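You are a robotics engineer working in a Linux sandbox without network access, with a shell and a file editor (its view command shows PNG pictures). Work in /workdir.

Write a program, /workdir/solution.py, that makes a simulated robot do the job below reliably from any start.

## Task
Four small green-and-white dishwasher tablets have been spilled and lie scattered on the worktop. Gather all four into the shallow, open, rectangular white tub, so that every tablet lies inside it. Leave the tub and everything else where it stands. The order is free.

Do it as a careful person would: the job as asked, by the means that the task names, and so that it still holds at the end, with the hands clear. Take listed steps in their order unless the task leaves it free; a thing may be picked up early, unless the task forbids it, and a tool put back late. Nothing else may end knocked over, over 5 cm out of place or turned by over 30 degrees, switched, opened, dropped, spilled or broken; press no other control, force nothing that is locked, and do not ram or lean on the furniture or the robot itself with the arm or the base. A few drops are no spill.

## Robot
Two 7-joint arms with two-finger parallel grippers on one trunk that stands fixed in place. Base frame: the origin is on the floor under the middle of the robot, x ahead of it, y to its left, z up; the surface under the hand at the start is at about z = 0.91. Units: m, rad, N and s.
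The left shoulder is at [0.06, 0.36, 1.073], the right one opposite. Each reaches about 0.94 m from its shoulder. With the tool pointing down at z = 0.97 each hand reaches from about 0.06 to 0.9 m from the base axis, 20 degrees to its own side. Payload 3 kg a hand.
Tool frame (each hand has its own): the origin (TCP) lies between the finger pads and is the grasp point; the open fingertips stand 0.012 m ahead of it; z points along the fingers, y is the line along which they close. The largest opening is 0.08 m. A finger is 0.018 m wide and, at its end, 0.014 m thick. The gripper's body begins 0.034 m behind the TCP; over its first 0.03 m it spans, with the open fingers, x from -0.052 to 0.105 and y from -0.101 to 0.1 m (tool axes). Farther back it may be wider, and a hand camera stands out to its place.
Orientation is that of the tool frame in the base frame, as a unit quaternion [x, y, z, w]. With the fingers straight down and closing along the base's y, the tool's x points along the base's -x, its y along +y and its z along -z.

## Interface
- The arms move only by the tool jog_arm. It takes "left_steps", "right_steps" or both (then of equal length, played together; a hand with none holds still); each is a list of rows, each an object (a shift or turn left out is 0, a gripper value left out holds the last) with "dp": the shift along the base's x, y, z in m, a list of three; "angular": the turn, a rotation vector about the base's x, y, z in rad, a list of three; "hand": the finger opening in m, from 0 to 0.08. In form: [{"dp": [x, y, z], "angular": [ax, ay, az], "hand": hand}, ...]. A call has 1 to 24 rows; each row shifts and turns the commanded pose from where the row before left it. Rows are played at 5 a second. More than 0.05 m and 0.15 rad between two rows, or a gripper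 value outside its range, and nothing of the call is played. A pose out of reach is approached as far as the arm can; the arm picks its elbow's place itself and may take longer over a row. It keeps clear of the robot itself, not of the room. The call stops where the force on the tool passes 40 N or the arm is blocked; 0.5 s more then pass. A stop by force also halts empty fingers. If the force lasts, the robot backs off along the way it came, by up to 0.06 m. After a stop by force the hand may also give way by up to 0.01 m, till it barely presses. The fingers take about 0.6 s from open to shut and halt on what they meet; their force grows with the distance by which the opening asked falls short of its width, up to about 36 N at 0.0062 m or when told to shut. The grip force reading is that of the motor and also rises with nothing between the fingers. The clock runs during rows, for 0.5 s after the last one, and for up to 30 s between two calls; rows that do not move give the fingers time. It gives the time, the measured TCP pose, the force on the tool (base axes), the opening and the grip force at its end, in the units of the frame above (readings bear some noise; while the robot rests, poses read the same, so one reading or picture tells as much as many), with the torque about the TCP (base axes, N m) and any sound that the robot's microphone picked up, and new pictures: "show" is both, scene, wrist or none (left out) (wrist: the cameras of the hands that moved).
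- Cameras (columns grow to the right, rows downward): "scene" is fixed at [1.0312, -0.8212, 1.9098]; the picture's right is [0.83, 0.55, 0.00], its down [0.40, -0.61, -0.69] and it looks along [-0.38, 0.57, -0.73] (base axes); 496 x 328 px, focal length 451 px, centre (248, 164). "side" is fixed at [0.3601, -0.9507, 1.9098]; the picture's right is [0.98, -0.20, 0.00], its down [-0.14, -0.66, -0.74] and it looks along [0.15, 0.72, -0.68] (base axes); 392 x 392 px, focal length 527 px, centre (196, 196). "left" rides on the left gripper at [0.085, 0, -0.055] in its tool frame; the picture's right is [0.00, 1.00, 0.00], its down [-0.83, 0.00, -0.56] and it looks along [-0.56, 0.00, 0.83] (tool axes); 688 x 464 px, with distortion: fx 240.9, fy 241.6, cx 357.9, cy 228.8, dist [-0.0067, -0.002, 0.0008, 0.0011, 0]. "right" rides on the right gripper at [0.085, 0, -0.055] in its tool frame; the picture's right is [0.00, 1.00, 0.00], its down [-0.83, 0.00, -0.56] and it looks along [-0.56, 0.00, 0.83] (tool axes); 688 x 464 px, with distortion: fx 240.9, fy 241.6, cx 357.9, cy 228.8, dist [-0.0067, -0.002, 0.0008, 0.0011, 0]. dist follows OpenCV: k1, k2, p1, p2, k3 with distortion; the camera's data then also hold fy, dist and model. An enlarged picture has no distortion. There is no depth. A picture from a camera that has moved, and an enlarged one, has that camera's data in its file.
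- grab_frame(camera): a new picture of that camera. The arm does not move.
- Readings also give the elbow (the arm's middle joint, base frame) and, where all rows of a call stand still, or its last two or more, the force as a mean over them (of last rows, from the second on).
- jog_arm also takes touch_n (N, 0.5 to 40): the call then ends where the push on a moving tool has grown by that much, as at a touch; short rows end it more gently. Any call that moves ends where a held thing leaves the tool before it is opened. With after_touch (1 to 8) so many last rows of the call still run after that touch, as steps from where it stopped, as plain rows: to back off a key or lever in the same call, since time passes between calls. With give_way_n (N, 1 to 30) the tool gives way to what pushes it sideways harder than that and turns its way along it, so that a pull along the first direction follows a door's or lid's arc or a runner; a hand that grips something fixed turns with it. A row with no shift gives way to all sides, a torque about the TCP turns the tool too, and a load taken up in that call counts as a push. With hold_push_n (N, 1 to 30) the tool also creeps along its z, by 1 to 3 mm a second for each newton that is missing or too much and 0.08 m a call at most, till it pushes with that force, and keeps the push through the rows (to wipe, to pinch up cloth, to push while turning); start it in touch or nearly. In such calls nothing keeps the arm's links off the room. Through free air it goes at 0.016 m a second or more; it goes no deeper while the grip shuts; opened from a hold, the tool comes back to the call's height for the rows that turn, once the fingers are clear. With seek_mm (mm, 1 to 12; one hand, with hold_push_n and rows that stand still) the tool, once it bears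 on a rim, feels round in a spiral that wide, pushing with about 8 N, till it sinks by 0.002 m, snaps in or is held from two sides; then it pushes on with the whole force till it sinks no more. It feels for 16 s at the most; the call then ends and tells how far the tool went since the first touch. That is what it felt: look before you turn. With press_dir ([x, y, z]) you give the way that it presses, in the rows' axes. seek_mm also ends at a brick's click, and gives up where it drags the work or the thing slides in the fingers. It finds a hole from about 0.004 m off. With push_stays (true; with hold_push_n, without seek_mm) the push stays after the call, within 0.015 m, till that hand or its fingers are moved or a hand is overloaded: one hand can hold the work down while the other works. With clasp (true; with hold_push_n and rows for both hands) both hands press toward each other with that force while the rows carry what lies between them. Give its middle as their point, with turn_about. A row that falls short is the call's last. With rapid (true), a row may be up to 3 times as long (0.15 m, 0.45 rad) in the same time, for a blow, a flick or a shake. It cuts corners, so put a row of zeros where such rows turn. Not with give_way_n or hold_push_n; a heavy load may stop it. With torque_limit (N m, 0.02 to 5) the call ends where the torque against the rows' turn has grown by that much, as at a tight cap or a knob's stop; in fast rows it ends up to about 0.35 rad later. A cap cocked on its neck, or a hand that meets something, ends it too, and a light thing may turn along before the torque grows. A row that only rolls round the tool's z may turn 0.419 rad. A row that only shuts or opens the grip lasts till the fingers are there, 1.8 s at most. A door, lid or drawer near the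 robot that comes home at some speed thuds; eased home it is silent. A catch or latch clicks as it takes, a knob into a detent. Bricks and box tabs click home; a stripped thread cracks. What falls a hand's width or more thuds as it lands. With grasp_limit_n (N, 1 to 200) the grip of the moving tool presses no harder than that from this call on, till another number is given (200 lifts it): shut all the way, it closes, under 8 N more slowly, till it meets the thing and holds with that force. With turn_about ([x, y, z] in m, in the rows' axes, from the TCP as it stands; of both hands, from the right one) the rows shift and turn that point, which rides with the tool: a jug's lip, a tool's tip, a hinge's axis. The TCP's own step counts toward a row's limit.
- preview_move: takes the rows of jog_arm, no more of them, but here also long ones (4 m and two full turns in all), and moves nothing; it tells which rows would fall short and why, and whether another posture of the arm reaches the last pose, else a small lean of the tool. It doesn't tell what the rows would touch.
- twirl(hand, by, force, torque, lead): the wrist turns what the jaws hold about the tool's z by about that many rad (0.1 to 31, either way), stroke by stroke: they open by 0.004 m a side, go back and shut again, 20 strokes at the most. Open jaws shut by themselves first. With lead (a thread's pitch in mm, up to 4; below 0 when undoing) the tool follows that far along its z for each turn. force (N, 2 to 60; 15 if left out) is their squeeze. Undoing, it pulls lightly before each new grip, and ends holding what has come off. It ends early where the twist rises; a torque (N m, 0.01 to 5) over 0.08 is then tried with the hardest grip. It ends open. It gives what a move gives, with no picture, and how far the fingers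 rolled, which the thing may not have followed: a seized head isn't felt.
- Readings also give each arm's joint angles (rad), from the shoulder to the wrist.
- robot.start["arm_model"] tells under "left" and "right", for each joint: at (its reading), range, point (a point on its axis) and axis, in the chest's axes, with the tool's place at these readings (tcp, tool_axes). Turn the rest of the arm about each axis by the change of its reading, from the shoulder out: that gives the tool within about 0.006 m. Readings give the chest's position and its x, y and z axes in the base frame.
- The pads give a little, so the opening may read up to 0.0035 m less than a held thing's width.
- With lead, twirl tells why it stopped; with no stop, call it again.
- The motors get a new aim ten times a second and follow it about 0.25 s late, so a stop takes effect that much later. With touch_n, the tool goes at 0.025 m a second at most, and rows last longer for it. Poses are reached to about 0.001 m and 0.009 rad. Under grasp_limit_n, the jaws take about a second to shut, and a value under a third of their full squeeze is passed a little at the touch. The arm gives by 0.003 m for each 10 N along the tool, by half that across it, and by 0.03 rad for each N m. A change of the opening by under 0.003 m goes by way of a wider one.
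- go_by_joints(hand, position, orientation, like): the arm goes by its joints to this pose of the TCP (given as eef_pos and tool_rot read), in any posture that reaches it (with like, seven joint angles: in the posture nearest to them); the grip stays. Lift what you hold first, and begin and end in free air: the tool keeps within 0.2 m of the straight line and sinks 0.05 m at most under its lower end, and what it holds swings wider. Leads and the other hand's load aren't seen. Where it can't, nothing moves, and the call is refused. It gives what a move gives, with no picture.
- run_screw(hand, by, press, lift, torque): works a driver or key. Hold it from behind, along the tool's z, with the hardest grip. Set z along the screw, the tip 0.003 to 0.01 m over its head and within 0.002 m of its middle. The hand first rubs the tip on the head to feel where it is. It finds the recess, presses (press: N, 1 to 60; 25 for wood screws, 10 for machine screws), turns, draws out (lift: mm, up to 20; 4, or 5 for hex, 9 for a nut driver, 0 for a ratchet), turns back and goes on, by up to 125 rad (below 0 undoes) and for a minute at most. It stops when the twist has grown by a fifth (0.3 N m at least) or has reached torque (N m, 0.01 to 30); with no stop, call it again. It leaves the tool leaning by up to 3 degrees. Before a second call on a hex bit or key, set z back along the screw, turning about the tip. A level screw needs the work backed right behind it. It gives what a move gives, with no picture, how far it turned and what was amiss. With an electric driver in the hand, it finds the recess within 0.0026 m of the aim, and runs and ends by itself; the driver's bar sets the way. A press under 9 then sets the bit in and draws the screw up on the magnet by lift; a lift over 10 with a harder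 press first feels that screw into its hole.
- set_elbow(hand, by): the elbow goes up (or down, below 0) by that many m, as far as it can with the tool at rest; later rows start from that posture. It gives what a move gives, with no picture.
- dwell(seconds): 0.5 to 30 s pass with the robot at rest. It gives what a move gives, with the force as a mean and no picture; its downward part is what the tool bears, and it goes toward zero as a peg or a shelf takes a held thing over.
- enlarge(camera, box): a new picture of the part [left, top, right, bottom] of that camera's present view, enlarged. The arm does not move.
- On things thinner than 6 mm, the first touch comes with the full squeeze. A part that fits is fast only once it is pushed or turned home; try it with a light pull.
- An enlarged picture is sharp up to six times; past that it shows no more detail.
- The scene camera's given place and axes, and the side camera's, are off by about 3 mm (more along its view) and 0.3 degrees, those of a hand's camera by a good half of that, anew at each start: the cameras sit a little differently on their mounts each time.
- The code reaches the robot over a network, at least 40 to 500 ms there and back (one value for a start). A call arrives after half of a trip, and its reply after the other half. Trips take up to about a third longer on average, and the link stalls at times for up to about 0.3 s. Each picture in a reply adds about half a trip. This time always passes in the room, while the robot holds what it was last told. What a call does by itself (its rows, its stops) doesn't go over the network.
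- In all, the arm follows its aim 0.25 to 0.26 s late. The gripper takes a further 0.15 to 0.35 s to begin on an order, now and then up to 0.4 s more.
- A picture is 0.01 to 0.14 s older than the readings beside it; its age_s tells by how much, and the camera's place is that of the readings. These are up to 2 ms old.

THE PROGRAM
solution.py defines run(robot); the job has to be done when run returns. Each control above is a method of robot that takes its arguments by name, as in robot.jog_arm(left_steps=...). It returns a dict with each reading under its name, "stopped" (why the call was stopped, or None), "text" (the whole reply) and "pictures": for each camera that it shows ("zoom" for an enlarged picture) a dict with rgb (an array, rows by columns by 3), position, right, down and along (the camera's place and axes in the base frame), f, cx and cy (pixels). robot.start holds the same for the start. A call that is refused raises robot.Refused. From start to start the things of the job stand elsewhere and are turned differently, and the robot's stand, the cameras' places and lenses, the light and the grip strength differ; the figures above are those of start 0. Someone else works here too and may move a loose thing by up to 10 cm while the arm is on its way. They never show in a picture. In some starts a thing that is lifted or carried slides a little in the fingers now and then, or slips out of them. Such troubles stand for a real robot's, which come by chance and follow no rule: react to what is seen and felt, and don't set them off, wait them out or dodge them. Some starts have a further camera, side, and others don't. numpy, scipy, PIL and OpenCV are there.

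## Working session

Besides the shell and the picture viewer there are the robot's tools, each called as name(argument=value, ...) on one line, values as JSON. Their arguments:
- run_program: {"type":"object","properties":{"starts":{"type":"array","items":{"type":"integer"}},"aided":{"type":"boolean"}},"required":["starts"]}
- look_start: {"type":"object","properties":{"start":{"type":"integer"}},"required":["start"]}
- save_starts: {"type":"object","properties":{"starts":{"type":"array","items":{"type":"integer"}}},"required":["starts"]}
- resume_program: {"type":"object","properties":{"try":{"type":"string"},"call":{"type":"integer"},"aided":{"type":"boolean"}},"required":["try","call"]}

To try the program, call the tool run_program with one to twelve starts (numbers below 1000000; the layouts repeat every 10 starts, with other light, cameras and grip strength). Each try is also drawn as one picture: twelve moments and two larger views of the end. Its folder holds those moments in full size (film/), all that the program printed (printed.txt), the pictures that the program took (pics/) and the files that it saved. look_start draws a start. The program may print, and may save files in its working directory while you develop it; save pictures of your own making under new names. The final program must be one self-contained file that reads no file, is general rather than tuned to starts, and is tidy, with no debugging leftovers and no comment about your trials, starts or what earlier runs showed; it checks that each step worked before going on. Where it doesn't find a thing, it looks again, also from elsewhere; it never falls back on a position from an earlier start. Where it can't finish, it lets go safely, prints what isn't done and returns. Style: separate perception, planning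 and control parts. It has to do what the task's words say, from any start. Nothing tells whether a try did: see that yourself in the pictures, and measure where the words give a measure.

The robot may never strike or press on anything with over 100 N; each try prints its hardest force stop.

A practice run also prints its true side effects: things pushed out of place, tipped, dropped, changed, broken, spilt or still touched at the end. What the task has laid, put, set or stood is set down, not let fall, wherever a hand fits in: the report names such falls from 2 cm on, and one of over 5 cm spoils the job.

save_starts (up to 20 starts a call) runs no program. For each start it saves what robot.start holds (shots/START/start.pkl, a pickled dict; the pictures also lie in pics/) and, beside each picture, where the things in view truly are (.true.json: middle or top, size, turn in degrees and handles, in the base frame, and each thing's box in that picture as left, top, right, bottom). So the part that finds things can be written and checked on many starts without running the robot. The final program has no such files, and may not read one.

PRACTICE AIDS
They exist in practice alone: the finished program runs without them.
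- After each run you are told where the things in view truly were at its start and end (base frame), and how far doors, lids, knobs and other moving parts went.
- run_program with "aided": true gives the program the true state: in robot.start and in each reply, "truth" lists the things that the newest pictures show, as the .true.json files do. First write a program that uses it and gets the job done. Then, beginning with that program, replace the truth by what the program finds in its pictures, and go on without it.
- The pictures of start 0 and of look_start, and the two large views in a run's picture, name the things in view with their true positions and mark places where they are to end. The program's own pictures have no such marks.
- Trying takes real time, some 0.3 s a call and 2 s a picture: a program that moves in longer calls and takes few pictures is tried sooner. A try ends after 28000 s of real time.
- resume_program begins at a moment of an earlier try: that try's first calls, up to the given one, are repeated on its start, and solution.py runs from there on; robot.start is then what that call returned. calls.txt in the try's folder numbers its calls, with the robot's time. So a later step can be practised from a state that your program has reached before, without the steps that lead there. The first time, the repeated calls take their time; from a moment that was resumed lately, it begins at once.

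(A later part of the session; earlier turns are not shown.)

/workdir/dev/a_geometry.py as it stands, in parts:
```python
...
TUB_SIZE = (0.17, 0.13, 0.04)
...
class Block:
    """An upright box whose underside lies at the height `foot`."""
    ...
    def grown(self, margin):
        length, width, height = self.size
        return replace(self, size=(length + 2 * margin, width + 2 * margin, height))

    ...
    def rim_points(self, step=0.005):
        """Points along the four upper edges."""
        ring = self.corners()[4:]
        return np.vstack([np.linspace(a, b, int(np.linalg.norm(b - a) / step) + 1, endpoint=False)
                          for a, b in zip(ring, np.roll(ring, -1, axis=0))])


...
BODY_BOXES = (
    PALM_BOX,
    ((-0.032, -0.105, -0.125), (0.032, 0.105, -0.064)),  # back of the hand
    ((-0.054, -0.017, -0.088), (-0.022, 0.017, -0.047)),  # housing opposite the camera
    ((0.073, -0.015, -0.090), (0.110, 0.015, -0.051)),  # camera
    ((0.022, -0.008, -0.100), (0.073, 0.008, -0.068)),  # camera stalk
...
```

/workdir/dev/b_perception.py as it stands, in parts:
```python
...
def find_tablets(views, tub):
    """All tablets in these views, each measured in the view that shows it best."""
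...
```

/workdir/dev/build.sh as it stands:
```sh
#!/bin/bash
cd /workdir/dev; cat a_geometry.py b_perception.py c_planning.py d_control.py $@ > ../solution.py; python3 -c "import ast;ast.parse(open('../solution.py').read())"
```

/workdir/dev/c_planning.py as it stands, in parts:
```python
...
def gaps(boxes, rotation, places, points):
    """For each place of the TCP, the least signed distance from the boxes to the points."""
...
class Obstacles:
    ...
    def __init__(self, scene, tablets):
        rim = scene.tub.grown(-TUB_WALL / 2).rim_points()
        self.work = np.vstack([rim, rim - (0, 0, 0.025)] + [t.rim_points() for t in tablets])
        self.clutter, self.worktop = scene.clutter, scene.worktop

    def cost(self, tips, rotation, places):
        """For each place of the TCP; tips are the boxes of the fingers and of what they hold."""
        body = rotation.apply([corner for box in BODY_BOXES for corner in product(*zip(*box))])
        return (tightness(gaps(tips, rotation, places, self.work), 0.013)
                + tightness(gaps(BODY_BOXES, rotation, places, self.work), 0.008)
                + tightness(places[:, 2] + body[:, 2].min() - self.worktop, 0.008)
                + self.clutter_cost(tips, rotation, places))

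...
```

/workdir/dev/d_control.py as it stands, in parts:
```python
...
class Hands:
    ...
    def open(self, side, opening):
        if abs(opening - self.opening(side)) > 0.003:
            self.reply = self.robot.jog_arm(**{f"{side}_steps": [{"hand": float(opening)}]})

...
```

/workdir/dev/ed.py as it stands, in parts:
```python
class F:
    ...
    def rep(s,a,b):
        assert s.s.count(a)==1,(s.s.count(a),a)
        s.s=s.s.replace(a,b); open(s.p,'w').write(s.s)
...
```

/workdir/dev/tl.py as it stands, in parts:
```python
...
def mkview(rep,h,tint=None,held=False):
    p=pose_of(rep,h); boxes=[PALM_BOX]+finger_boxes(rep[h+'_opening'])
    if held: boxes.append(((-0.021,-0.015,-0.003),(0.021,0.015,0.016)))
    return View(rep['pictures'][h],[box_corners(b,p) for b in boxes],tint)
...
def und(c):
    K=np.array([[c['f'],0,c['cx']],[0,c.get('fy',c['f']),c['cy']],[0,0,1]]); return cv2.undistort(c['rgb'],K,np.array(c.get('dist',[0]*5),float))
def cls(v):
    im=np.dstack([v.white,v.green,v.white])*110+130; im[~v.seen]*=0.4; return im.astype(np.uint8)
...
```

```bash
cd /workdir && ls runs/005_start9 && cat runs/005_start9/log.txt
```

```text
calls.txt
clutter.npy
film
film.png
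log.txt
pics
printed.txt
rec.pkl
solution.py
> survey []
  scene B(0.664 -0.035 87) [B(0.527 -0.070 60) B(0.726 -0.209 -14) B(0.707 0.110 -16) B(0.795 -0.250 0)] 2218
> pick [B(0.527 -0.070 60) right]
    #38 47.5 right [0.3798, -0.4575, 1.0757] open 0.0517 ff 0 f [0.1, -0.1, -0.4] elb 1.37 q7 -0.26  
    #39 49.5 right [0.384, -0.2626, 1.0762] open 0.0517 ff 0 f [-0.3, 0.0, 0.4] elb 1.37 q7 0.13  
    #40 52.3 right [0.3826, -0.2648, 1.0735] open 0.0517 ff 0 f [0.1, -0.4, 0.7] elb 1.37 q7 -0.79  
    #41 55.5 right [0.527, -0.0704, 1.0742] open 0.0517 ff 0 f [-0.1, -0.6, -0.5] elb 1.39 q7 -0.48  
    #42 56.8 right [0.5257, -0.0699, 0.9989] open 0.0517 ff 0 f [-0.2, -1.4, 0.5] elb 1.38 q7 -0.46  
< look #43 [False [B(0.525 -0.072 60) B(0.704 0.101 -16)]] | tub B(0.664 -0.035 87) 4
< aim #43 [B(0.525 -0.072 60) G(P(0.525 -0.072 0.924 y60 l0) 0.052 c-0.05)] | tub B(0.664 -0.035 87) 4
    #44 61.8 right [0.525, -0.0709, 0.9254] open 0.0517 ff 0 f [-0.5, -0.3, 0.4] elb 1.36 q7 -0.43  
    #46 64.3 right [0.5243, -0.0704, 0.9255] open 0.0254 ff 25 f [-0.2, 1.4, -1.5] elb 1.37 q7 -0.43  
    #47 66.6 right [0.5248, -0.0708, 0.9764] open 0.0254 ff 24 f [0.3, -0.3, -0.3] elb 1.38 q7 -0.46  
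> place []
    #48 69.1 right [0.6667, 0.0169, 0.9776] open 0.0254 ff 24 f [0.4, -1.0, -0.6] elb 1.28 q7 -0.86  
< look #49 [True []] | tub B(0.663 -0.040 87) 3
    #50 71.0 right [0.6663, 0.011, 0.978] open 0.0254 ff 24 f [-0.1, 0.5, -0.9] elb 1.29 q7 -0.88  
> set_down [P(0.665 0.011 0.929 y87 l0)]
    #51 73.6 right [0.6648, 0.0113, 0.9392] open 0.0254 ff 24 f [0.7, 0.9, -0.3] elb 1.28 q7 -0.87  
    #52 76.0 right [0.6651, 0.0117, 0.9296] open 0.0254 ff 24 f [-0.2, 0.0, 1.6] elb 1.27 q7 -0.86 stopped in row 8 (right hand): the force on the tool changed by as much as was asked; the commanded pose now l {'stopped in row 8 (right hand)': "the force on the tool changed by as much as was asked; the commanded pose now lies on the row's line, as far along as the tool got"}
    #53 77.7 right [0.665, 0.0117, 0.9296] open 0.0330 ff 0 f [0.4, 0.9, 0.1] elb 1.27 q7 -0.86  
    #54 80.0 right [0.6649, 0.0112, 1.0745] open 0.0330 ff 0 f [-0.1, -1.0, 0.0] elb 1.30 q7 -0.89  
< look #55 [True [B(0.665 0.011 88) B(0.706 0.106 -15)]] | tub B(0.663 -0.037 87) 4
< count_in_tub #55 1 | tub B(0.663 -0.037 87) 4
> pick [B(0.726 -0.209 -14) right]
    #56 87.6 right [0.7265, -0.2085, 1.0749] open 0.0520 ff 0 f [-0.8, -0.5, -0.3] elb 1.33 q7 0.46  
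    #57 89.0 right [0.7261, -0.2094, 0.9991] open 0.0520 ff 0 f [-0.3, -0.2, 0.4] elb 1.32 q7 0.46  
< look #58 [False [B(0.726 -0.209 -12) B(0.795 -0.251 -0)]] | tub B(0.663 -0.037 87) 4
< aim #58 [B(0.726 -0.209 -12) G(P(0.726 -0.209 0.924 y-12 l0) 0.052 c-0.02)] | tub B(0.663 -0.037 87) 4
    #59 94.3 right [0.7262, -0.2098, 0.925] open 0.0520 ff 0 f [0.4, 0.2, -0.2] elb 1.30 q7 0.43  
    #61 97.0 right [0.7266, -0.2101, 0.9252] open 0.0253 ff 23 f [-0.4, 0.9, 0.1] elb 1.30 q7 0.42  
    #62 98.5 right [0.7264, -0.2101, 0.9781] open 0.0253 ff 24 f [0.0, -0.7, 0.6] elb 1.31 q7 0.42  
> place []
    #63 101.0 right [0.6937, -0.0454, 0.976] open 0.0253 ff 24 f [-0.3, 0.2, 0.3] elb 1.29 q7 0.54  
< look #64 [True [B(0.666 0.013 87) B(0.707 0.109 -18) B(0.795 -0.249 -6)]] | tub B(0.661 -0.035 87) 3
    #65 103.8 right [0.6926, -0.0519, 0.9767] open 0.0253 ff 24 f [0.4, -0.2, 0.4] elb 1.30 q7 0.52  
> set_down [P(0.692 -0.051 0.929 y-3 l0)]
    #66 106.5 right [0.6917, -0.0506, 0.9405] open 0.0253 ff 24 f [0.6, -0.1, 0.2] elb 1.28 q7 0.52  
    #67 109.0 right [0.6912, -0.0521, 0.9293] open 0.0253 ff 24 f [0.3, -0.3, 0.8] elb 1.28 q7 0.52 stopped in row 9 (right hand): the force on the tool changed by as much as was asked; the commanded pose now l {'stopped in row 9 (right hand)': "the force on the tool changed by as much as was asked; the commanded pose now lies on the row's line, as far along as the tool got"}
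    #68 110.4 right [0.6911, -0.052, 0.9293] open 0.0331 ff 0 f [0.1, 0.1, 0.3] elb 1.28 q7 0.52  
    #69 112.8 right [0.6912, -0.0507, 1.0743] open 0.0331 ff 0 f [0.5, 0.1, 0.3] elb 1.31 q7 0.52  
< look #70 [True [B(0.691 -0.054 -2) B(0.666 0.013 86) B(0.707 0.108 -15) B(0.795 -0.250 0)]] | tub B(0.664 -0.035 87) 4
< count_in_tub #70 2 | tub B(0.664 -0.035 87) 4
> pick [B(0.795 -0.250 0) right]
    #71 117.9 right [0.796, -0.2507, 1.0752] open 0.0521 ff 0 f [0.6, 0.2, -0.3] elb 1.27 q7 0.14  
    #72 119.5 right [0.7959, -0.2495, 1.0001] open 0.0521 ff 0 f [0.1, 0.1, -0.3] elb 1.26 q7 0.14  
< look #73 [False [B(0.796 -0.251 0)]] | tub B(0.664 -0.035 87) 4
< aim #73 [B(0.796 -0.251 0) G(P(0.796 -0.251 0.924 y0 l0) 0.052 c-0.06)] | tub B(0.664 -0.035 87) 4
    #74 125.0 right [0.7948, -0.2506, 0.9255] open 0.0521 ff 0 f [-0.4, 0.2, 0.5] elb 1.24 q7 0.15  
    #76 127.6 right [0.7948, -0.2502, 0.9251] open 0.0252 ff 24 f [-0.4, -0.8, 0.4] elb 1.24 q7 0.15  
    #77 129.2 right [0.7945, -0.2508, 0.9764] open 0.0255 ff 24 f [0.0, -0.1, -0.3] elb 1.26 q7 0.15  
> place []
    #78 132.5 right [0.633, -0.0479, 0.9765] open 0.0255 ff 24 f [-0.9, -0.7, -0.4] elb 1.33 q7 0.57  
< look #79 [True [B(0.707 0.108 -21) B(0.666 0.012 -90)]] | tub B(0.665 -0.035 86) 3
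> set_down [P(0.633 -0.048 0.929 y-4 l0)]
    #80 136.6 right [0.6321, -0.0469, 0.941] open 0.0255 ff 24 f [0.2, -0.7, -0.1] elb 1.32 q7 0.61  
    #81 139.1 right [0.6335, -0.0475, 0.9291] open 0.0255 ff 24 f [-0.1, -0.7, 0.5] elb 1.32 q7 0.61 stopped in row 9 (right hand): the force on the tool changed by as much as was asked; the commanded pose now l {'stopped in row 9 (right hand)': "the force on the tool changed by as much as was asked; the commanded pose now lies on the row's line, as far along as the tool got"}
    #82 140.8 right [0.6326, -0.0485, 0.9288] open 0.0335 ff 0 f [0.1, -0.3, -0.5] elb 1.32 q7 0.60  
    #83 143.2 right [0.6322, -0.0472, 1.0753] open 0.0335 ff 0 f [-0.3, 0.5, -0.9] elb 1.35 q7 0.58  
< look #84 [True [B(0.634 -0.050 -4) B(0.666 0.013 86) B(0.690 -0.054 -0) B(0.706 0.109 -19)]] | tub B(0.664 -0.034 87) 4
< count_in_tub #84 3 | tub B(0.664 -0.034 87) 4
> pick [B(0.706 0.109 -19) right]
    #85 149.3 right [0.7052, 0.1081, 1.0767] open 0.0627 ff 0 f [0.2, 0.7, -1.0] elb 1.26 q7 -0.60  
    #86 150.7 right [0.7062, 0.1092, 0.9997] open 0.0627 ff 0 f [0.2, -1.1, 0.1] elb 1.24 q7 -0.63  
< look #87 [False [B(0.706 0.107 -15)]] | tub B(0.664 -0.034 87) 4
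    #88 152.9 right [0.7065, 0.1072, 0.9991] open 0.0627 ff 0 f [-0.3, 0.3, 0.6] elb 1.24 q7 -0.70  
< aim #88 [B(0.706 0.107 -15) G(P(0.706 0.107 0.926 y75 l18) 0.062 c0.72)] | tub B(0.664 -0.034 87) 4
    #89 157.7 right [0.7065, 0.1062, 0.9262] open 0.0627 ff 0 f [-0.4, -0.4, -0.1] elb 1.22 q7 -0.72  
! pick Setback('no tablet shows between the open fingers')
> recover [no tablet shows between the open fingers]
    #91 160.7 right [0.7069, 0.107, 1.0755] open 0.0627 ff 0 f [-0.4, -0.3, 0.4] elb 1.25 q7 -0.69  
< look #92 [False [B(0.706 0.108 -14)]] | tub B(0.664 -0.034 87) 4
> pick [B(0.706 0.108 -14) left]
    #93 167.2 right [0.4024, -0.1754, 1.0764] open 0.0627 ff 0 f [0.5, -0.8, -0.5] elb 1.38 q7 -1.24  
    #94 170.4 right [0.4048, -0.1781, 1.0746] open 0.0627 ff 0 f [-0.1, -0.1, 0.5] elb 1.37 q7 0.13  
    #95 173.0 right [0.3792, -0.4614, 1.0761] open 0.0627 ff 0 f [-0.2, 0.5, 0.1] elb 1.37 q7 -0.43  
    #96 174.7 right [0.3802, -0.458, 1.1608] open 0.0627 ff 0 f [-0.5, -0.7, -0.1] elb 1.36 q7 -0.41  
    #97 177.1 left [0.3812, 0.4598, 1.0748] open 0.0680 ff 0 f [-0.2, -0.1, -0.2] elb 1.34 q7 0.10  
    #98 182.3 left [0.7065, 0.1078, 1.0751] open 0.0680 ff 0 f [-0.4, -0.1, -0.3] elb 1.32 q7 -1.77  
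    #99 183.6 left [0.7052, 0.1094, 0.9998] open 0.0680 ff 0 f [-1.4, 0.2, 0.0] elb 1.31 q7 -1.76  
< look #100 [False [B(0.709 0.110 -16) B(0.668 0.014 83) B(0.693 -0.055 -1) B(0.634 -0.053 -4)]] | tub B(0.664 -0.034 87) 4
    #101 186.9 left [0.7091, 0.1095, 0.9998] open 0.0680 ff 0 f [-0.2, 0.3, -0.1] elb 1.30 q7 -1.79  
< aim #101 [B(0.709 0.110 -16) G(P(0.709 0.110 0.926 y-121 l-10) 0.068 c2.16)] | tub B(0.664 -0.034 87) 4
    #102 190.9 left [0.7089, 0.1111, 0.9277] open 0.0680 ff 0 f [-0.6, 0.2, -0.8] elb 1.28 q7 -1.81  
    #104 193.6 left [0.709, 0.1112, 0.9279] open 0.0373 ff 23 f [0.1, -0.2, -0.6] elb 1.28 q7 -1.81  
    #105 195.2 left [0.7082, 0.1108, 0.9788] open 0.0373 ff 24 f [0.1, -0.3, 0.0] elb 1.30 q7 -1.80  
> place []
    #106 201.2 left [0.709, 0.1115, 0.9844] open 0.0373 ff 24 f [0.3, -0.2, 0.1] elb 1.30 q7 -1.80  
    #107 204.1 left [0.6615, -0.0851, 0.9844] open 0.0373 ff 24 f [-0.6, -0.4, 0.4] elb 1.26 q7 -1.24  
< look #108 [True [B(0.635 -0.049 -0) B(0.692 -0.052 -3) B(0.668 0.015 84)]] | tub B(0.665 -0.032 86) 3
> set_down [P(0.662 -0.084 0.936 y-94 l10)]
    #109 212.1 left [0.6624, -0.085, 0.9453] open 0.0373 ff 23 f [0.2, 0.2, -0.2] elb 1.25 q7 -1.27  
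    #110 214.8 left [0.6619, -0.0845, 0.9333] open 0.0367 ff 22 f [-0.5, 0.0, 0.9] elb 1.25 q7 -1.28 stopped in row 9 (left hand): the force on the tool changed by as much as was asked; the commanded pose now li {'stopped in row 9 (left hand)': "the force on the tool changed by as much as was asked; the commanded pose now lies on the row's line, as far along as the tool got"}
    #111 216.2 left [0.6619, -0.0845, 0.9332] open 0.0442 ff 0 f [0.1, 0.3, 0.2] elb 1.25 q7 -1.28  
    #112 218.3 left [0.662, -0.0845, 1.0754] open 0.0442 ff 0 f [-0.2, -0.1, -0.8] elb 1.28 q7 -1.19  
< look #113 [True [B(0.692 -0.052 -2) B(0.636 -0.049 -3) B(0.663 -0.093 -0) B(0.668 0.014 87)]] | tub B(0.665 -0.033 87) 4
< count_in_tub #113 4 | tub B(0.665 -0.033 87) 4
< look #114 [True [B(0.692 -0.052 -2) B(0.635 -0.049 -3) B(0.663 -0.094 -0) B(0.668 0.014 85)]] | tub B(0.665 -0.033 87) 4
< count_in_tub #114 4 | tub B(0.665 -0.033 87) 4
> withdraw []
    #115 224.5 left [0.3792, 0.4595, 1.0738] open 0.0442 ff 0 f [0.0, -0.3, -0.8] elb 1.34 q7 0.10  
    #116 226.1 left [0.3809, 0.4596, 1.1608] open 0.0442 ff 0 f [0.0, 0.9, -0.4] elb 1.34 q7 0.09  
```

```bash
cd /workdir && cat dev/tl.py dev/ed.py dev/mc.py; nproc; free -g
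```

```text
import pickle,numpy as np,cv2,time,sys,glob
exec(open('/workdir/dev/a_geometry.py').read()+open('/workdir/dev/b_perception.py').read())
def pose_of(rep,h):
    M=Rotation.from_quat(rep[h+'_tool_rot']).as_matrix()
    yaw=np.arctan2(-M[0,1],M[1,1]); lean=np.arctan2(-M[2,0],-M[2,2])
    return Pose(*rep[h+'_eef_pos'],yaw,lean)
def mkview(rep,h,tint=None,held=False):
    p=pose_of(rep,h); boxes=[PALM_BOX]+finger_boxes(rep[h+'_opening'])
    if held: boxes.append(((-0.021,-0.015,-0.003),(0.021,0.015,0.016)))
    return View(rep['pictures'][h],[box_corners(b,p) for b in boxes],tint)
def err(b,T,name,off=0):
    if b is None: return None
    t=min([t for t in T if t['name']==name],key=lambda t:np.hypot(t['centre'][0]-b.x,t['centre'][1]-b.y))
    return '(%.1f %.1f %.0f%s)'%((b.x-t['centre'][0])*1e3,(b.y-t['centre'][1])*1e3,np.degrees(wrapped(b.yaw-np.radians(t['yaw']+off),np.pi)),'' if b.size in (TABLET_SIZE,TUB_SIZE) else ' '+str(b.size))
def und(c):
    K=np.array([[c['f'],0,c['cx']],[0,c.get('fy',c['f']),c['cy']],[0,0,1]]); return cv2.undistort(c['rgb'],K,np.array(c.get('dist',[0]*5),float))
def cls(v):
    im=np.dstack([v.white,v.green,v.white])*110+130; im[~v.seen]*=0.4; return im.astype(np.uint8)
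def drawmap(P,T):
    im=np.zeros((390,600,3),np.uint8)
    for t in T:
        if 'size' in t and t['centre'][2]>0.9:
            c=Block(*t['centre'][:2],np.radians(t.get('yaw',0)),0,tuple(t['size'])).corners()[:4,:2]
            cv2.polylines(im,[((c-WORK_LOW)/0.002)[:,::-1].round().astype(np.int32)],True,(90,90,90))
    col=cv2.applyColorMap(np.arange(256,dtype=np.uint8)[:,None],cv2.COLORMAP_TURBO)[:,0]
    for p in P[np.argsort(P[:,2])]:
        r,c=((p[:2]-WORK_LOW)/0.002).round().astype(int); cv2.circle(im,(int(c),int(r)),1,col[int(np.clip((p[2]-0.89)/0.2*255,0,255))].tolist(),-1)
    return im[50:]
class F:
    def __init__(s,p): s.p=p; s.s=open(p).read()
    def rep(s,a,b):
        assert s.s.count(a)==1,(s.s.count(a),a)
        s.s=s.s.replace(a,b); open(s.p,'w').write(s.s)
    def between(s,a,z,b):
        i=s.s.index(a); j=s.s.index(z,i) if z else len(s.s)
        s.s=s.s[:i]+b+s.s[j:]; open(s.p,'w').write(s.s)
exec(open('/workdir/dev/tl.py').read()); exec(open('/workdir/solution.py').read())
st=pickle.load(open('/workdir/shots/9/start.pkl','rb')); C0=np.load('/tmp/clutter19.npy')
R={h:Reach(st['arm_model'][h],np.array(st['chest position'])) for h in SIDES}
if len(sys.argv)>2: ROOMY_SPOTS=np.array(eval(sys.argv[2]))
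rng=np.random.default_rng(1); res=[]
for it in range(int(sys.argv[1])):
    C=C0+[(0,0,0),(-0.05,-0.05,0),(-0.05,0.05,0)][it%3]
    while 1:
        tub=Block(rng.uniform(0.55,0.8),rng.uniform(-0.12,0.12),rng.uniform(0,np.pi),0.91,TUB_SIZE)
        if not tub.grown(0.015).covers(C[:,:2]).any(): break
    tabs=[]
    while len(tabs)<4:
        t=Block(rng.uniform(0.36,0.81),rng.uniform(-0.32,0.32),rng.uniform(0,np.pi),0.91,TABLET_SIZE)
        if tub.grown(0.035).covers(t.xy) or t.grown(0.035).covers(C[:,:2]).any() or any(apart(t,o)<0.06 for o in tabs): continue
        tabs.append(t)
    sc=Scene(tub,list(tabs),C)
    for tb in tabs:
        h='left' if tb.y+tub.y>0 else 'right'
        g=plan_grasp(sc,tb,R[h],rest_pose(h),[])
        if g is None: print('no grasp',_fmt(tb)); continue
        load=Load(g.pose.rotation.inv().apply(tb.corners()-g.pose.xyz),0,g.pose); load=replace(load,width=2*load.box[1][1]); sc.tablets=sc.others(tb); t0=time.time()
        c,p=plan_release(sc,load,R[h],g.pose,[]); dt=time.time()-t0
        if p is None or c>20: print('no release',_fmt(tub)); continue
        ob=Obstacles(sc,sc.tablets); tips=finger_boxes(load.width+0.008)+[load.box]; G=lambda b,p,pts: gaps(b,p.rotation,p.xyz[None],pts)[0]*1e3
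        hg=carry_height(sc,load,p,g.pose); rt=plan_route(sc,R[h],tips,g.pose.at_height(hg),p.at_height(hg),hg)
        r=[G([*BODY_BOXES,*finger_boxes(g.opening)],g.pose,C),G(tips,p,ob.work),G(BODY_BOXES,p,ob.work),G(BODY_BOXES,p,C),-abs(np.degrees(p.lean-g.pose.lean)),-dt,-(rt[0].z-hg)*1e3]; res.append(r)
        if min(r[:4])<3: print(_fmt(tub),_fmt(tb),_fmt(g),_fmt(p),np.round(r,1))
        sc.tablets.append(replace(tb,x=p.x,y=p.y,yaw=tb.yaw+p.yaw-g.pose.yaw,foot=0.914))
np.set_printoptions(suppress=True); print('graspgap tips body clutter -tilt -time -rise'); print(np.percentile(res,[0,3,10,30,50],axis=0).round(1))
2
               total        used        free      shared  buff/cache   available
Mem:               3           0           3           0           0           3
Swap:              0           0           0
```

```bash
cd /workdir && cat >> dev/tl.py <<'EOF'
def loadrec(run):
    R={r['n']:r for r in pickle.load(open(glob.glob('/workdir/runs/%s/rec.pkl'%run)[-1],'rb'))}
    for r in R.values():
        for p in r['pictures'].values(): p['rgb']=cv2.imdecode(p['rgb'],1)
    return R
EOF
cat > /tmp/a.py <<'EOF'
exec(open('/workdir/dev/tl.py').read())
R=loadrec('005_start9')
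tint=np.median([mkview(r,'right').worktop_tint for n,r in R.items() if n<37 and 'right' in r['pictures']],axis=0)
tub=Block(0.664,-0.034,np.radians(87),0.91,TUB_SIZE)
ims=[]
for n in (45,90):
    r=R[n]; v=mkview(r,'right',tint); print(find_tablets([v],tub))
    ims.append(np.hstack([und(r['pictures']['right']),cls(v)]))
cv2.imwrite('/tmp/a.png',np.vstack(ims)[...,::-1])
EOF
python3 /tmp/a.py
```

```text
[Block(x=np.float64(0.5247052224631733), y=np.float64(-0.07162248262666643), yaw=np.float64(1.0506389346367893), foot=np.float64(0.91), size=(0.036, 0.026, 0.015))]
[Block(x=np.float64(0.6628263254150927), y=np.float64(0.011360898096133637), yaw=np.float64(1.3485741045726742), foot=np.float64(0.914), size=(0.036, 0.026, 0.015))]
```

View /tmp/a.png

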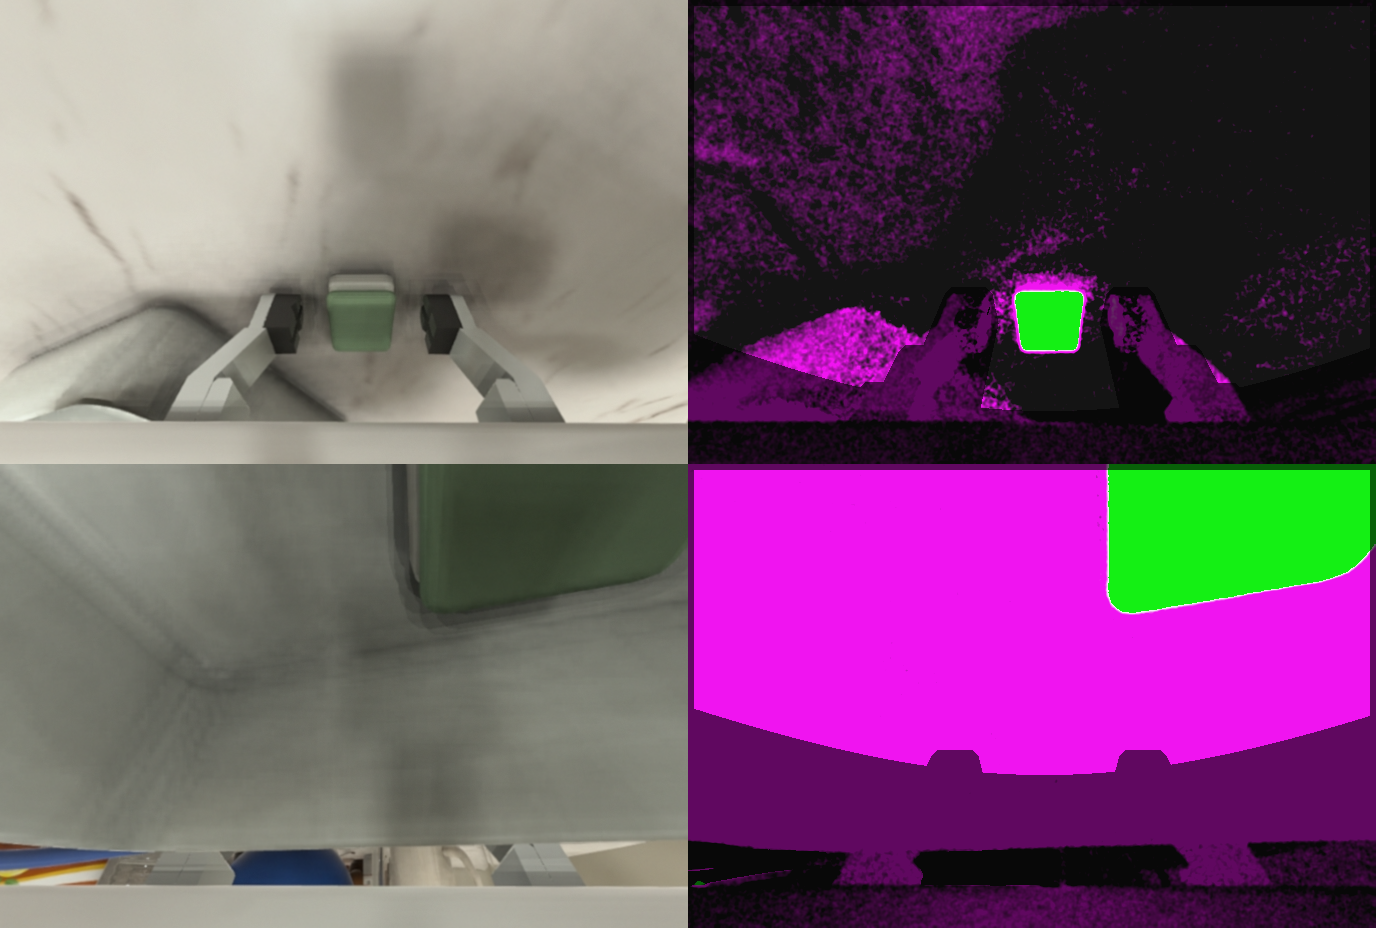

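View /workdir/runs/005_start9/film.png

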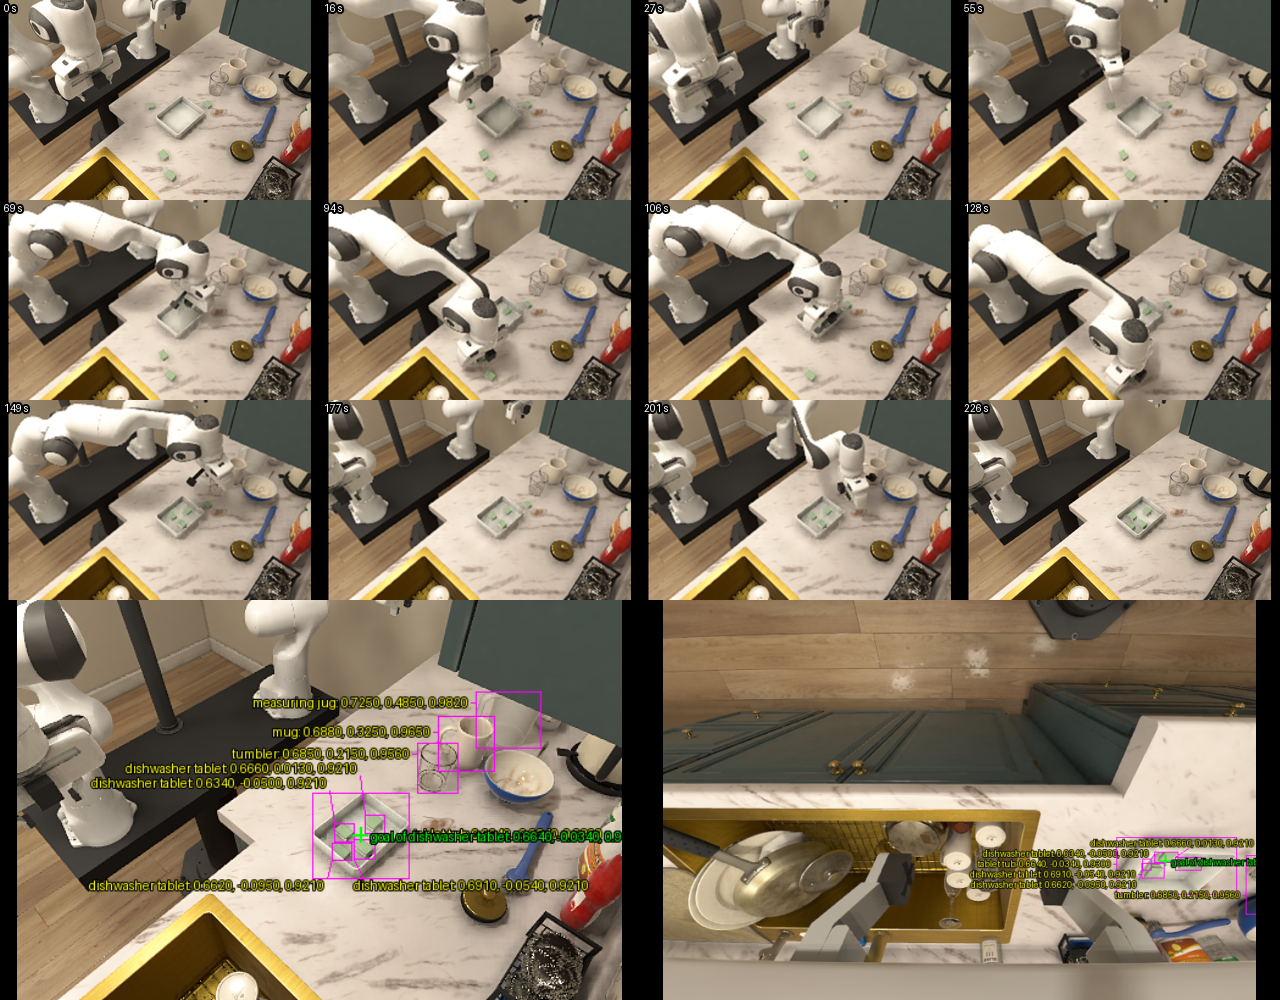

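```bash
cd /workdir && cat > /tmp/e.py <<'EOF'
exec(open('/workdir/dev/ed.py').read())
f=F('/workdir/dev/c_planning.py')
f.rep('''        self.clutter, self.worktop = scene.clutter, scene.worktop
''','''        mouth = [scene.tub.grown(-inset).rim_points(0.02) for inset in (0.02, 0.04, 0.06)]
        self.closed_work = np.vstack([self.work, *mouth])  # only fingers may dip into the tub
        self.clutter, self.worktop = scene.clutter, scene.worktop
''')
f.rep("gaps(BODY_BOXES, rotation, places, self.work), 0.008)","gaps(BODY_BOXES, rotation, places, self.closed_work), 0.008)")
EOF
python3 /tmp/e.py && dev/build.sh z_debug.py
```

```text
(no output)
```

run_program(starts=[21,22,23,24,25,26,28,29])

```text
start 21: the program ran to its end; ended at 174 s after 108 calls; force stops 0; side effects: none; picture: runs/006_start21/film.png
truly, at the start (base frame, m): dishwasher tablet middle [0.607, -0.313, 0.917], turned 165.0 degrees; tablet tub middle [0.673, -0.026, 0.93], turned -177.0 degrees; dishwasher tablet middle [0.653, -0.256, 0.917], turned 44.0 degrees; dishwasher tablet middle [0.392, -0.129, 0.917], turned -139.0 degrees; dishwasher tablet middle [0.391, 0.254, 0.917], turned -150.0 degrees; tumbler middle [0.635, 0.165, 0.956], turned -90.0 degrees; mug middle [0.638, 0.275, 0.965], turned -150.0 degrees; cereal bowl middle [0.79, 0.26, 0.944], turned -90.0 degrees; measuring jug middle [0.675, 0.435, 0.982], turned -130.0 degrees
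truly, at the end (base frame, m): dishwasher tablet middle [0.675, -0.073, 0.921], turned -86.0 degrees; tablet tub middle [0.673, -0.026, 0.93], turned -177.0 degrees; dishwasher tablet middle [0.67, 0.028, 0.921], turned 92.0 degrees; dishwasher tablet middle [0.7, -0.024, 0.921], turned -178.0 degrees; dishwasher tablet middle [0.642, -0.028, 0.921], turned -178.0 degrees; measuring jug middle [0.675, 0.435, 0.982], turned -130.0 degrees; mug middle [0.638, 0.275, 0.965], turned -150.0 degrees; dial middle [0.748, 0.56, 0.958], turned to 0.0 degrees (shut 0.0, open 355.0); kitchen timer middle [0.748, 0.56, 0.927], turned -90.0 degrees; tumbler middle [0.635, 0.165, 0.956], turned -90.0 degrees
truly, parts that move: dial turns from 0 (shut) to 355 (open) degrees: 0 at the start, 0 to 0 on the way, 0 at the end; kettle switch turns from 0 (shut) to 14 (open) degrees: 0 at the start, 0 to 0 on the way, 0 at the end; kettle lid turns from 0 (shut) to 82 (open) degrees: -0 at the start, -0 to -0 on the way, -0 at the end; spray bottle trigger turns from 0 (shut) to 20 (open) degrees: -0 at the start, -0 to -0 on the way, -0 at the end; wide unit top drawer slides from 0 (shut) to 420 (open) mm: 0 at the start, 0 to 0 on the way, 0 at the end
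All 4 tablets lie in the tub.

start 22: the program ran to its end; ended at 189 s after 107 calls; force stops 0; side effects: none; picture: runs/006_start22/film.png
truly, at the start (base frame, m): dishwasher tablet middle [0.612, -0.291, 0.917], turned -101.0 degrees; tablet tub middle [0.699, 0.019, 0.93], turned 107.0 degrees; dishwasher tablet middle [0.387, 0.007, 0.917], turned -70.0 degrees; dishwasher tablet middle [0.503, 0.02, 0.917], turned -147.0 degrees; dishwasher tablet middle [0.42, 0.112, 0.917], turned -28.0 degrees; tumbler middle [0.635, 0.165, 0.956], turned -90.0 degrees; mug middle [0.638, 0.275, 0.965], turned -150.0 degrees; cereal bowl middle [0.79, 0.26, 0.944], turned -90.0 degrees; measuring jug middle [0.675, 0.435, 0.982], turned -130.0 degrees; spray bottle trigger middle [1.003, 0.199, 1.135], turned to -0.0 degrees (shut 0.0, open 20.0); teaspoon middle [0.788, 0.425, 0.917], turned -86.0 degrees; dish brush middle [0.9, 0.13, 0.93], turned -84.0 degrees; lid middle [1.015, 0.275, 1.12], turned -90.0 degrees; kettle switch middle [0.834, 0.432, 0.948], turned to 0.0 degrees (shut 0.0, open 14.0); kettle lid middle [0.931, 0.484, 1.125], turned to -0.0 degrees (shut 0.0, open 82.0); spray bottle middle [1.015, 0.165, 1.045], turned -70.0 degrees
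truly, at the end (base frame, m): dishwasher tablet middle [0.689, 0.048, 0.921], turned -57.0 degrees; tablet tub middle [0.699, 0.019, 0.93], turned 107.0 degrees; dishwasher tablet middle [0.746, 0.034, 0.921], turned 17.0 degrees; dishwasher tablet middle [0.65, -0.004, 0.921], turned -163.0 degrees; dishwasher tablet middle [0.709, -0.007, 0.921], turned -73.0 degrees; measuring jug middle [0.675, 0.435, 0.982], turned -130.0 degrees; mug middle [0.638, 0.275, 0.965], turned -150.0 degrees; dial middle [0.748, 0.56, 0.958], turned to 0.0 degrees (shut 0.0, open 355.0); kitchen timer middle [0.748, 0.56, 0.927], turned -90.0 degrees; tumbler middle [0.635, 0.165, 0.956], turned -90.0 degrees
truly, parts that move: spray bottle trigger turns from 0 (shut) to 20 (open) degrees: -0 at the start, -0 to -0 on the way, -0 at the end; kettle switch turns from 0 (shut) to 14 (open) degrees: 0 at the start, 0 to 0 on the way, 0 at the end; kettle lid turns from 0 (shut) to 82 (open) degrees: -0 at the start, -0 to -0 on the way, -0 at the end; dial turns from 0 (shut) to 355 (open) degrees: 0 at the start, 0 to 0 on the way, 0 at the end; wide unit top drawer slides from 0 (shut) to 420 (open) mm: 0 at the start, 0 to 0 on the way, 0 at the end; wide unit middle drawer slides from 0 (shut) to 420 (open) mm: 0 at the start, 0 to 0 on the way, 0 at the end
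All 4 tablets lie in the tub.

start 23: the program ran to its end; ended at 202 s after 110 calls; force stops 0; side effects: none; picture: runs/006_start23/film.png
truly, at the start (base frame, m): dishwasher tablet middle [0.777, -0.274, 0.917], turned 124.0 degrees; tablet tub middle [0.631, -0.058, 0.93], turned -163.0 degrees; dishwasher tablet middle [0.606, -0.285, 0.917], turned 11.0 degrees; dishwasher tablet middle [0.392, 0.091, 0.917], turned -174.0 degrees; dishwasher tablet middle [0.424, 0.211, 0.917], turned 156.0 degrees; tumbler middle [0.685, 0.215, 0.956], turned -90.0 degrees; mug middle [0.688, 0.325, 0.965], turned -150.0 degrees; cereal bowl middle [0.84, 0.31, 0.944], turned -90.0 degrees
truly, at the end (base frame, m): dishwasher tablet middle [0.616, -0.013, 0.921], turned 121.0 degrees; tablet tub middle [0.631, -0.058, 0.93], turned -163.0 degrees; dishwasher tablet middle [0.642, -0.102, 0.921], turned -70.0 degrees; dishwasher tablet middle [0.656, -0.051, 0.921], turned -165.0 degrees; dishwasher tablet middle [0.602, -0.07, 0.921], turned -163.0 degrees; measuring jug middle [0.725, 0.485, 0.982], turned -130.0 degrees; mug middle [0.688, 0.325, 0.965], turned -150.0 degrees; tumbler middle [0.685, 0.215, 0.956], turned -90.0 degrees
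truly, parts that move: kettle switch turns from 0 (shut) to 14 (open) degrees: 0 at the start, 0 to 0 on the way, 0 at the end; dial turns from 0 (shut) to 355 (open) degrees: 0 at the start, 0 to 0 on the way, 0 at the end; kettle lid turns from 0 (shut) to 82 (open) degrees: -0 at the start, -0 to -0 on the way, -0 at the end; spray bottle trigger turns from 0 (shut) to 20 (open) degrees: -0 at the start, -0 to -0 on the way, -0 at the end; wide unit top drawer slides from 0 (shut) to 420 (open) mm: 0 at the start, 0 to 0 on the way, 0 at the end
All 4 tablets lie in the tub.

start 24: the program ran to its end; ended at 186 s after 112 calls; force stops 0; side effects: none; picture: runs/006_start24/film.png
truly, at the start (base frame, m): dishwasher tablet middle [0.618, -0.076, 0.917], turned 156.0 degrees; tablet tub middle [0.759, 0.028, 0.93], turned 138.0 degrees; dishwasher tablet middle [0.712, -0.187, 0.917], turned -78.0 degrees; dishwasher tablet middle [0.529, 0.059, 0.917], turned 64.0 degrees; dishwasher tablet middle [0.405, 0.263, 0.917], turned -80.0 degrees; tumbler middle [0.685, 0.215, 0.956], turned -90.0 degrees; mug middle [0.688, 0.325, 0.965], turned -150.0 degrees; measuring jug middle [0.725, 0.485, 0.982], turned -130.0 degrees
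truly, at the end (base frame, m): dishwasher tablet middle [0.724, -0.009, 0.921], turned -133.0 degrees; tablet tub middle [0.759, 0.028, 0.93], turned 138.0 degrees; dishwasher tablet middle [0.793, 0.06, 0.921], turned 123.0 degrees; dishwasher tablet middle [0.765, 0.015, 0.921], turned 48.0 degrees; dishwasher tablet middle [0.736, 0.047, 0.921], turned -41.0 degrees; measuring jug middle [0.725, 0.485, 0.982], turned -130.0 degrees; mug middle [0.688, 0.325, 0.965], turned -150.0 degrees; tumbler middle [0.685, 0.215, 0.956], turned -90.0 degrees
truly, parts that move: dial turns from 0 (shut) to 355 (open) degrees: 0 at the start, 0 to 0 on the way, 0 at the end; kettle switch turns from 0 (shut) to 14 (open) degrees: 0 at the start, 0 to 0 on the way, 0 at the end; kettle lid turns from 0 (shut) to 82 (open) degrees: -0 at the start, -0 to -0 on the way, -0 at the end; wide unit top drawer slides from 0 (shut) to 420 (open) mm: 0 at the start, 0 to 0 on the way, 0 at the end; wide unit middle drawer slides from 0 (shut) to 420 (open) mm: 0 at the start, 0 to 0 on the way, 0 at the end
All 4 tablets lie in the tub.

start 25: the program ran to its end; ended at 172 s after 98 calls; force stops 0; side effects: none; picture: runs/006_start25/film.png
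truly, at the start (base frame, m): dishwasher tablet middle [0.778, -0.175, 0.917], turned -105.0 degrees; tablet tub middle [0.67, -0.076, 0.93], turned -172.0 degrees; dishwasher tablet middle [0.546, -0.212, 0.917], turned 92.0 degrees; dishwasher tablet middle [0.487, -0.147, 0.917], turned -11.0 degrees; dishwasher tablet middle [0.506, -0.082, 0.917], turned 66.0 degrees; tumbler middle [0.635, 0.165, 0.956], turned -90.0 degrees; mug middle [0.638, 0.275, 0.965], turned -150.0 degrees; cereal bowl middle [0.79, 0.26, 0.944], turned -90.0 degrees; measuring jug middle [0.675, 0.435, 0.982], turned -130.0 degrees; teaspoon middle [0.788, 0.425, 0.917], turned -86.0 degrees
truly, at the end (base frame, m): dishwasher tablet middle [0.71, -0.071, 0.921], turned -81.0 degrees; tablet tub middle [0.67, -0.076, 0.93], turned -172.0 degrees; dishwasher tablet middle [0.677, -0.127, 0.921], turned 98.0 degrees; dishwasher tablet middle [0.639, -0.079, 0.921], turned 8.0 degrees; dishwasher tablet middle [0.664, -0.025, 0.921], turned 97.0 degrees; measuring jug middle [0.675, 0.435, 0.982], turned -130.0 degrees; mug middle [0.638, 0.275, 0.965], turned -150.0 degrees; dial middle [0.748, 0.56, 0.958], turned to 0.0 degrees (shut 0.0, open 355.0); tumbler middle [0.635, 0.165, 0.956], turned -90.0 degrees; kitchen timer middle [0.748, 0.56, 0.927], turned -90.0 degrees
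truly, parts that move: dial turns from 0 (shut) to 355 (open) degrees: 0 at the start, 0 to 0 on the way, 0 at the end; kettle switch turns from 0 (shut) to 14 (open) degrees: 0 at the start, 0 to 0 on the way, 0 at the end; kettle lid turns from 0 (shut) to 82 (open) degrees: -0 at the start, -0 to -0 on the way, -0 at the end; spray bottle trigger turns from 0 (shut) to 20 (open) degrees: -0 at the start, -0 to -0 on the way, -0 at the end; wide unit top drawer slides from 0 (shut) to 420 (open) mm: 0 at the start, 0 to 0 on the way, 0 at the end; soap pump slides from 0 (shut) to 13 (open) mm: -0 at the start, -0 to -0 on the way, -0 at the end
All 4 tablets lie in the tub.

start 26: the program ran to its end; ended at 174 s after 104 calls; force stops 0; side effects: none; picture: runs/006_start26/film.png
truly, at the start (base frame, m): dishwasher tablet middle [0.797, -0.049, 0.917], turned -177.0 degrees; tablet tub middle [0.586, 0.025, 0.93], turned 68.0 degrees; dishwasher tablet middle [0.497, -0.228, 0.917], turned 54.0 degrees; dishwasher tablet middle [0.414, 0.302, 0.917], turned -22.0 degrees; dishwasher tablet middle [0.362, -0.016, 0.917], turned -80.0 degrees; tumbler middle [0.635, 0.265, 0.956], turned -90.0 degrees; mug middle [0.638, 0.375, 0.965], turned -150.0 degrees; cereal bowl middle [0.79, 0.36, 0.944], turned -90.0 degrees
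truly, at the end (base frame, m): dishwasher tablet middle [0.634, 0.013, 0.921], turned 158.0 degrees; tablet tub middle [0.586, 0.025, 0.93], turned 68.0 degrees; dishwasher tablet middle [0.598, 0.052, 0.921], turned 53.0 degrees; dishwasher tablet middle [0.542, 0.044, 0.921], turned -23.0 degrees; dishwasher tablet middle [0.582, -0.007, 0.921], turned -112.0 degrees; mug middle [0.638, 0.375, 0.965], turned -150.0 degrees; measuring jug middle [0.675, 0.535, 0.982], turned -130.0 degrees; tumbler middle [0.635, 0.265, 0.956], turned -90.0 degrees
truly, parts that move: kettle switch turns from 0 (shut) to 14 (open) degrees: 0 at the start, 0 to 0 on the way, 0 at the end; spray bottle trigger turns from 0 (shut) to 20 (open) degrees: -0 at the start, -0 to -0 on the way, -0 at the end; dial turns from 0 (shut) to 355 (open) degrees: 0 at the start, 0 to 0 on the way, 0 at the end; kettle lid turns from 0 (shut) to 82 (open) degrees: -0 at the start, -0 to -0 on the way, -0 at the end; soap pump slides from 0 (shut) to 13 (open) mm: -0 at the start, -0 to -0 on the way, -0 at the end; wide unit top drawer slides from 0 (shut) to 420 (open) mm: 0 at the start, 0 to 0 on the way, 0 at the end; spray head slides from 0 (shut) to 70 (open) mm: -0 at the start, -0 to -0 on the way, -0 at the end; spray boost button slides from 0 (shut) to 2 (open) mm: -0 at the start, -0 to -0 on the way, -0 at the end
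All 4 tablets lie in the tub.

start 28: the program ran to its end; ended at 194 s after 109 calls; force stops 0; side effects: none; picture: runs/006_start28/film.png
truly, at the start (base frame, m): dishwasher tablet middle [0.608, -0.296, 0.917], turned 144.0 degrees; tablet tub middle [0.771, 0.014, 0.93], turned -51.0 degrees; dishwasher tablet middle [0.524, -0.149, 0.917], turned -143.0 degrees; dishwasher tablet middle [0.484, 0.0, 0.917], turned -171.0 degrees; dishwasher tablet middle [0.405, -0.002, 0.917], turned -85.0 degrees; tumbler middle [0.685, 0.215, 0.956], turned -90.0 degrees; mug middle [0.688, 0.325, 0.965], turned -150.0 degrees; cereal bowl middle [0.84, 0.31, 0.944], turned -90.0 degrees; measuring jug middle [0.725, 0.485, 0.982], turned -130.0 degrees; spray bottle trigger middle [1.052, 0.249, 1.135], turned to -0.0 degrees (shut 0.0, open 20.0)
truly, at the end (base frame, m): dishwasher tablet middle [0.798, 0.038, 0.921], turned 23.0 degrees; tablet tub middle [0.771, 0.014, 0.93], turned -51.0 degrees; dishwasher tablet middle [0.728, -0.017, 0.921], turned -143.0 degrees; dishwasher tablet middle [0.784, -0.014, 0.921], turned 144.0 degrees; dishwasher tablet middle [0.752, 0.032, 0.921], turned -79.0 degrees; measuring jug middle [0.725, 0.485, 0.982], turned -130.0 degrees; mug middle [0.688, 0.325, 0.965], turned -150.0 degrees; tumbler middle [0.685, 0.215, 0.956], turned -90.0 degrees
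truly, parts that move: spray bottle trigger turns from 0 (shut) to 20 (open) degrees: -0 at the start, -0 to -0 on the way, -0 at the end; dial turns from 0 (shut) to 355 (open) degrees: 0 at the start, 0 to 0 on the way, 0 at the end; kettle switch turns from 0 (shut) to 14 (open) degrees: 0 at the start, 0 to 0 on the way, 0 at the end; kettle lid turns from 0 (shut) to 82 (open) degrees: -0 at the start, -0 to -0 on the way, -0 at the end; wide unit top drawer slides from 0 (shut) to 420 (open) mm: 0 at the start, 0 to 0 on the way, 0 at the end
All 4 tablets lie in the tub.

start 29: the program ran to its end; ended at 149 s after 101 calls; force stops 0; side effects: none; picture: runs/006_start29/film.png
truly, at the start (base frame, m): dishwasher tablet middle [0.796, -0.251, 0.917], turned -178.0 degrees; tablet tub middle [0.664, -0.034, 0.93], turned 177.0 degrees; dishwasher tablet middle [0.726, -0.209, 0.917], turned -12.0 degrees; dishwasher tablet middle [0.526, -0.07, 0.917], turned -120.0 degrees; dishwasher tablet middle [0.707, 0.11, 0.917], turned 164.0 degrees; tumbler middle [0.685, 0.215, 0.956], turned -90.0 degrees; mug middle [0.688, 0.325, 0.965], turned -150.0 degrees
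truly, at the end (base frame, m): dishwasher tablet middle [0.636, -0.024, 0.921], turned 178.0 degrees; tablet tub middle [0.664, -0.034, 0.93], turned 177.0 degrees; dishwasher tablet middle [0.693, -0.026, 0.921], turned -4.0 degrees; dishwasher tablet middle [0.661, -0.086, 0.921], turned -93.0 degrees; dishwasher tablet middle [0.669, 0.018, 0.921], turned 177.0 degrees; measuring jug middle [0.725, 0.485, 0.982], turned -130.0 degrees; mug middle [0.688, 0.325, 0.965], turned -150.0 degrees; tumbler middle [0.685, 0.215, 0.956], turned -90.0 degrees
truly, parts that move: kettle switch turns from 0 (shut) to 14 (open) degrees: 0 at the start, 0 to 0 on the way, 0 at the end; dial turns from 0 (shut) to 355 (open) degrees: 0 at the start, 0 to 0 on the way, 0 at the end; kettle lid turns from 0 (shut) to 82 (open) degrees: -0 at the start, -0 to -0 on the way, -0 at the end; wide unit top drawer slides from 0 (shut) to 420 (open) mm: 0 at the start, 0 to 0 on the way, 0 at the end; spray bottle trigger turns from 0 (shut) to 20 (open) degrees: -0 at the start, -0 to -0 on the way, -0 at the end
All 4 tablets lie in the tub.
```

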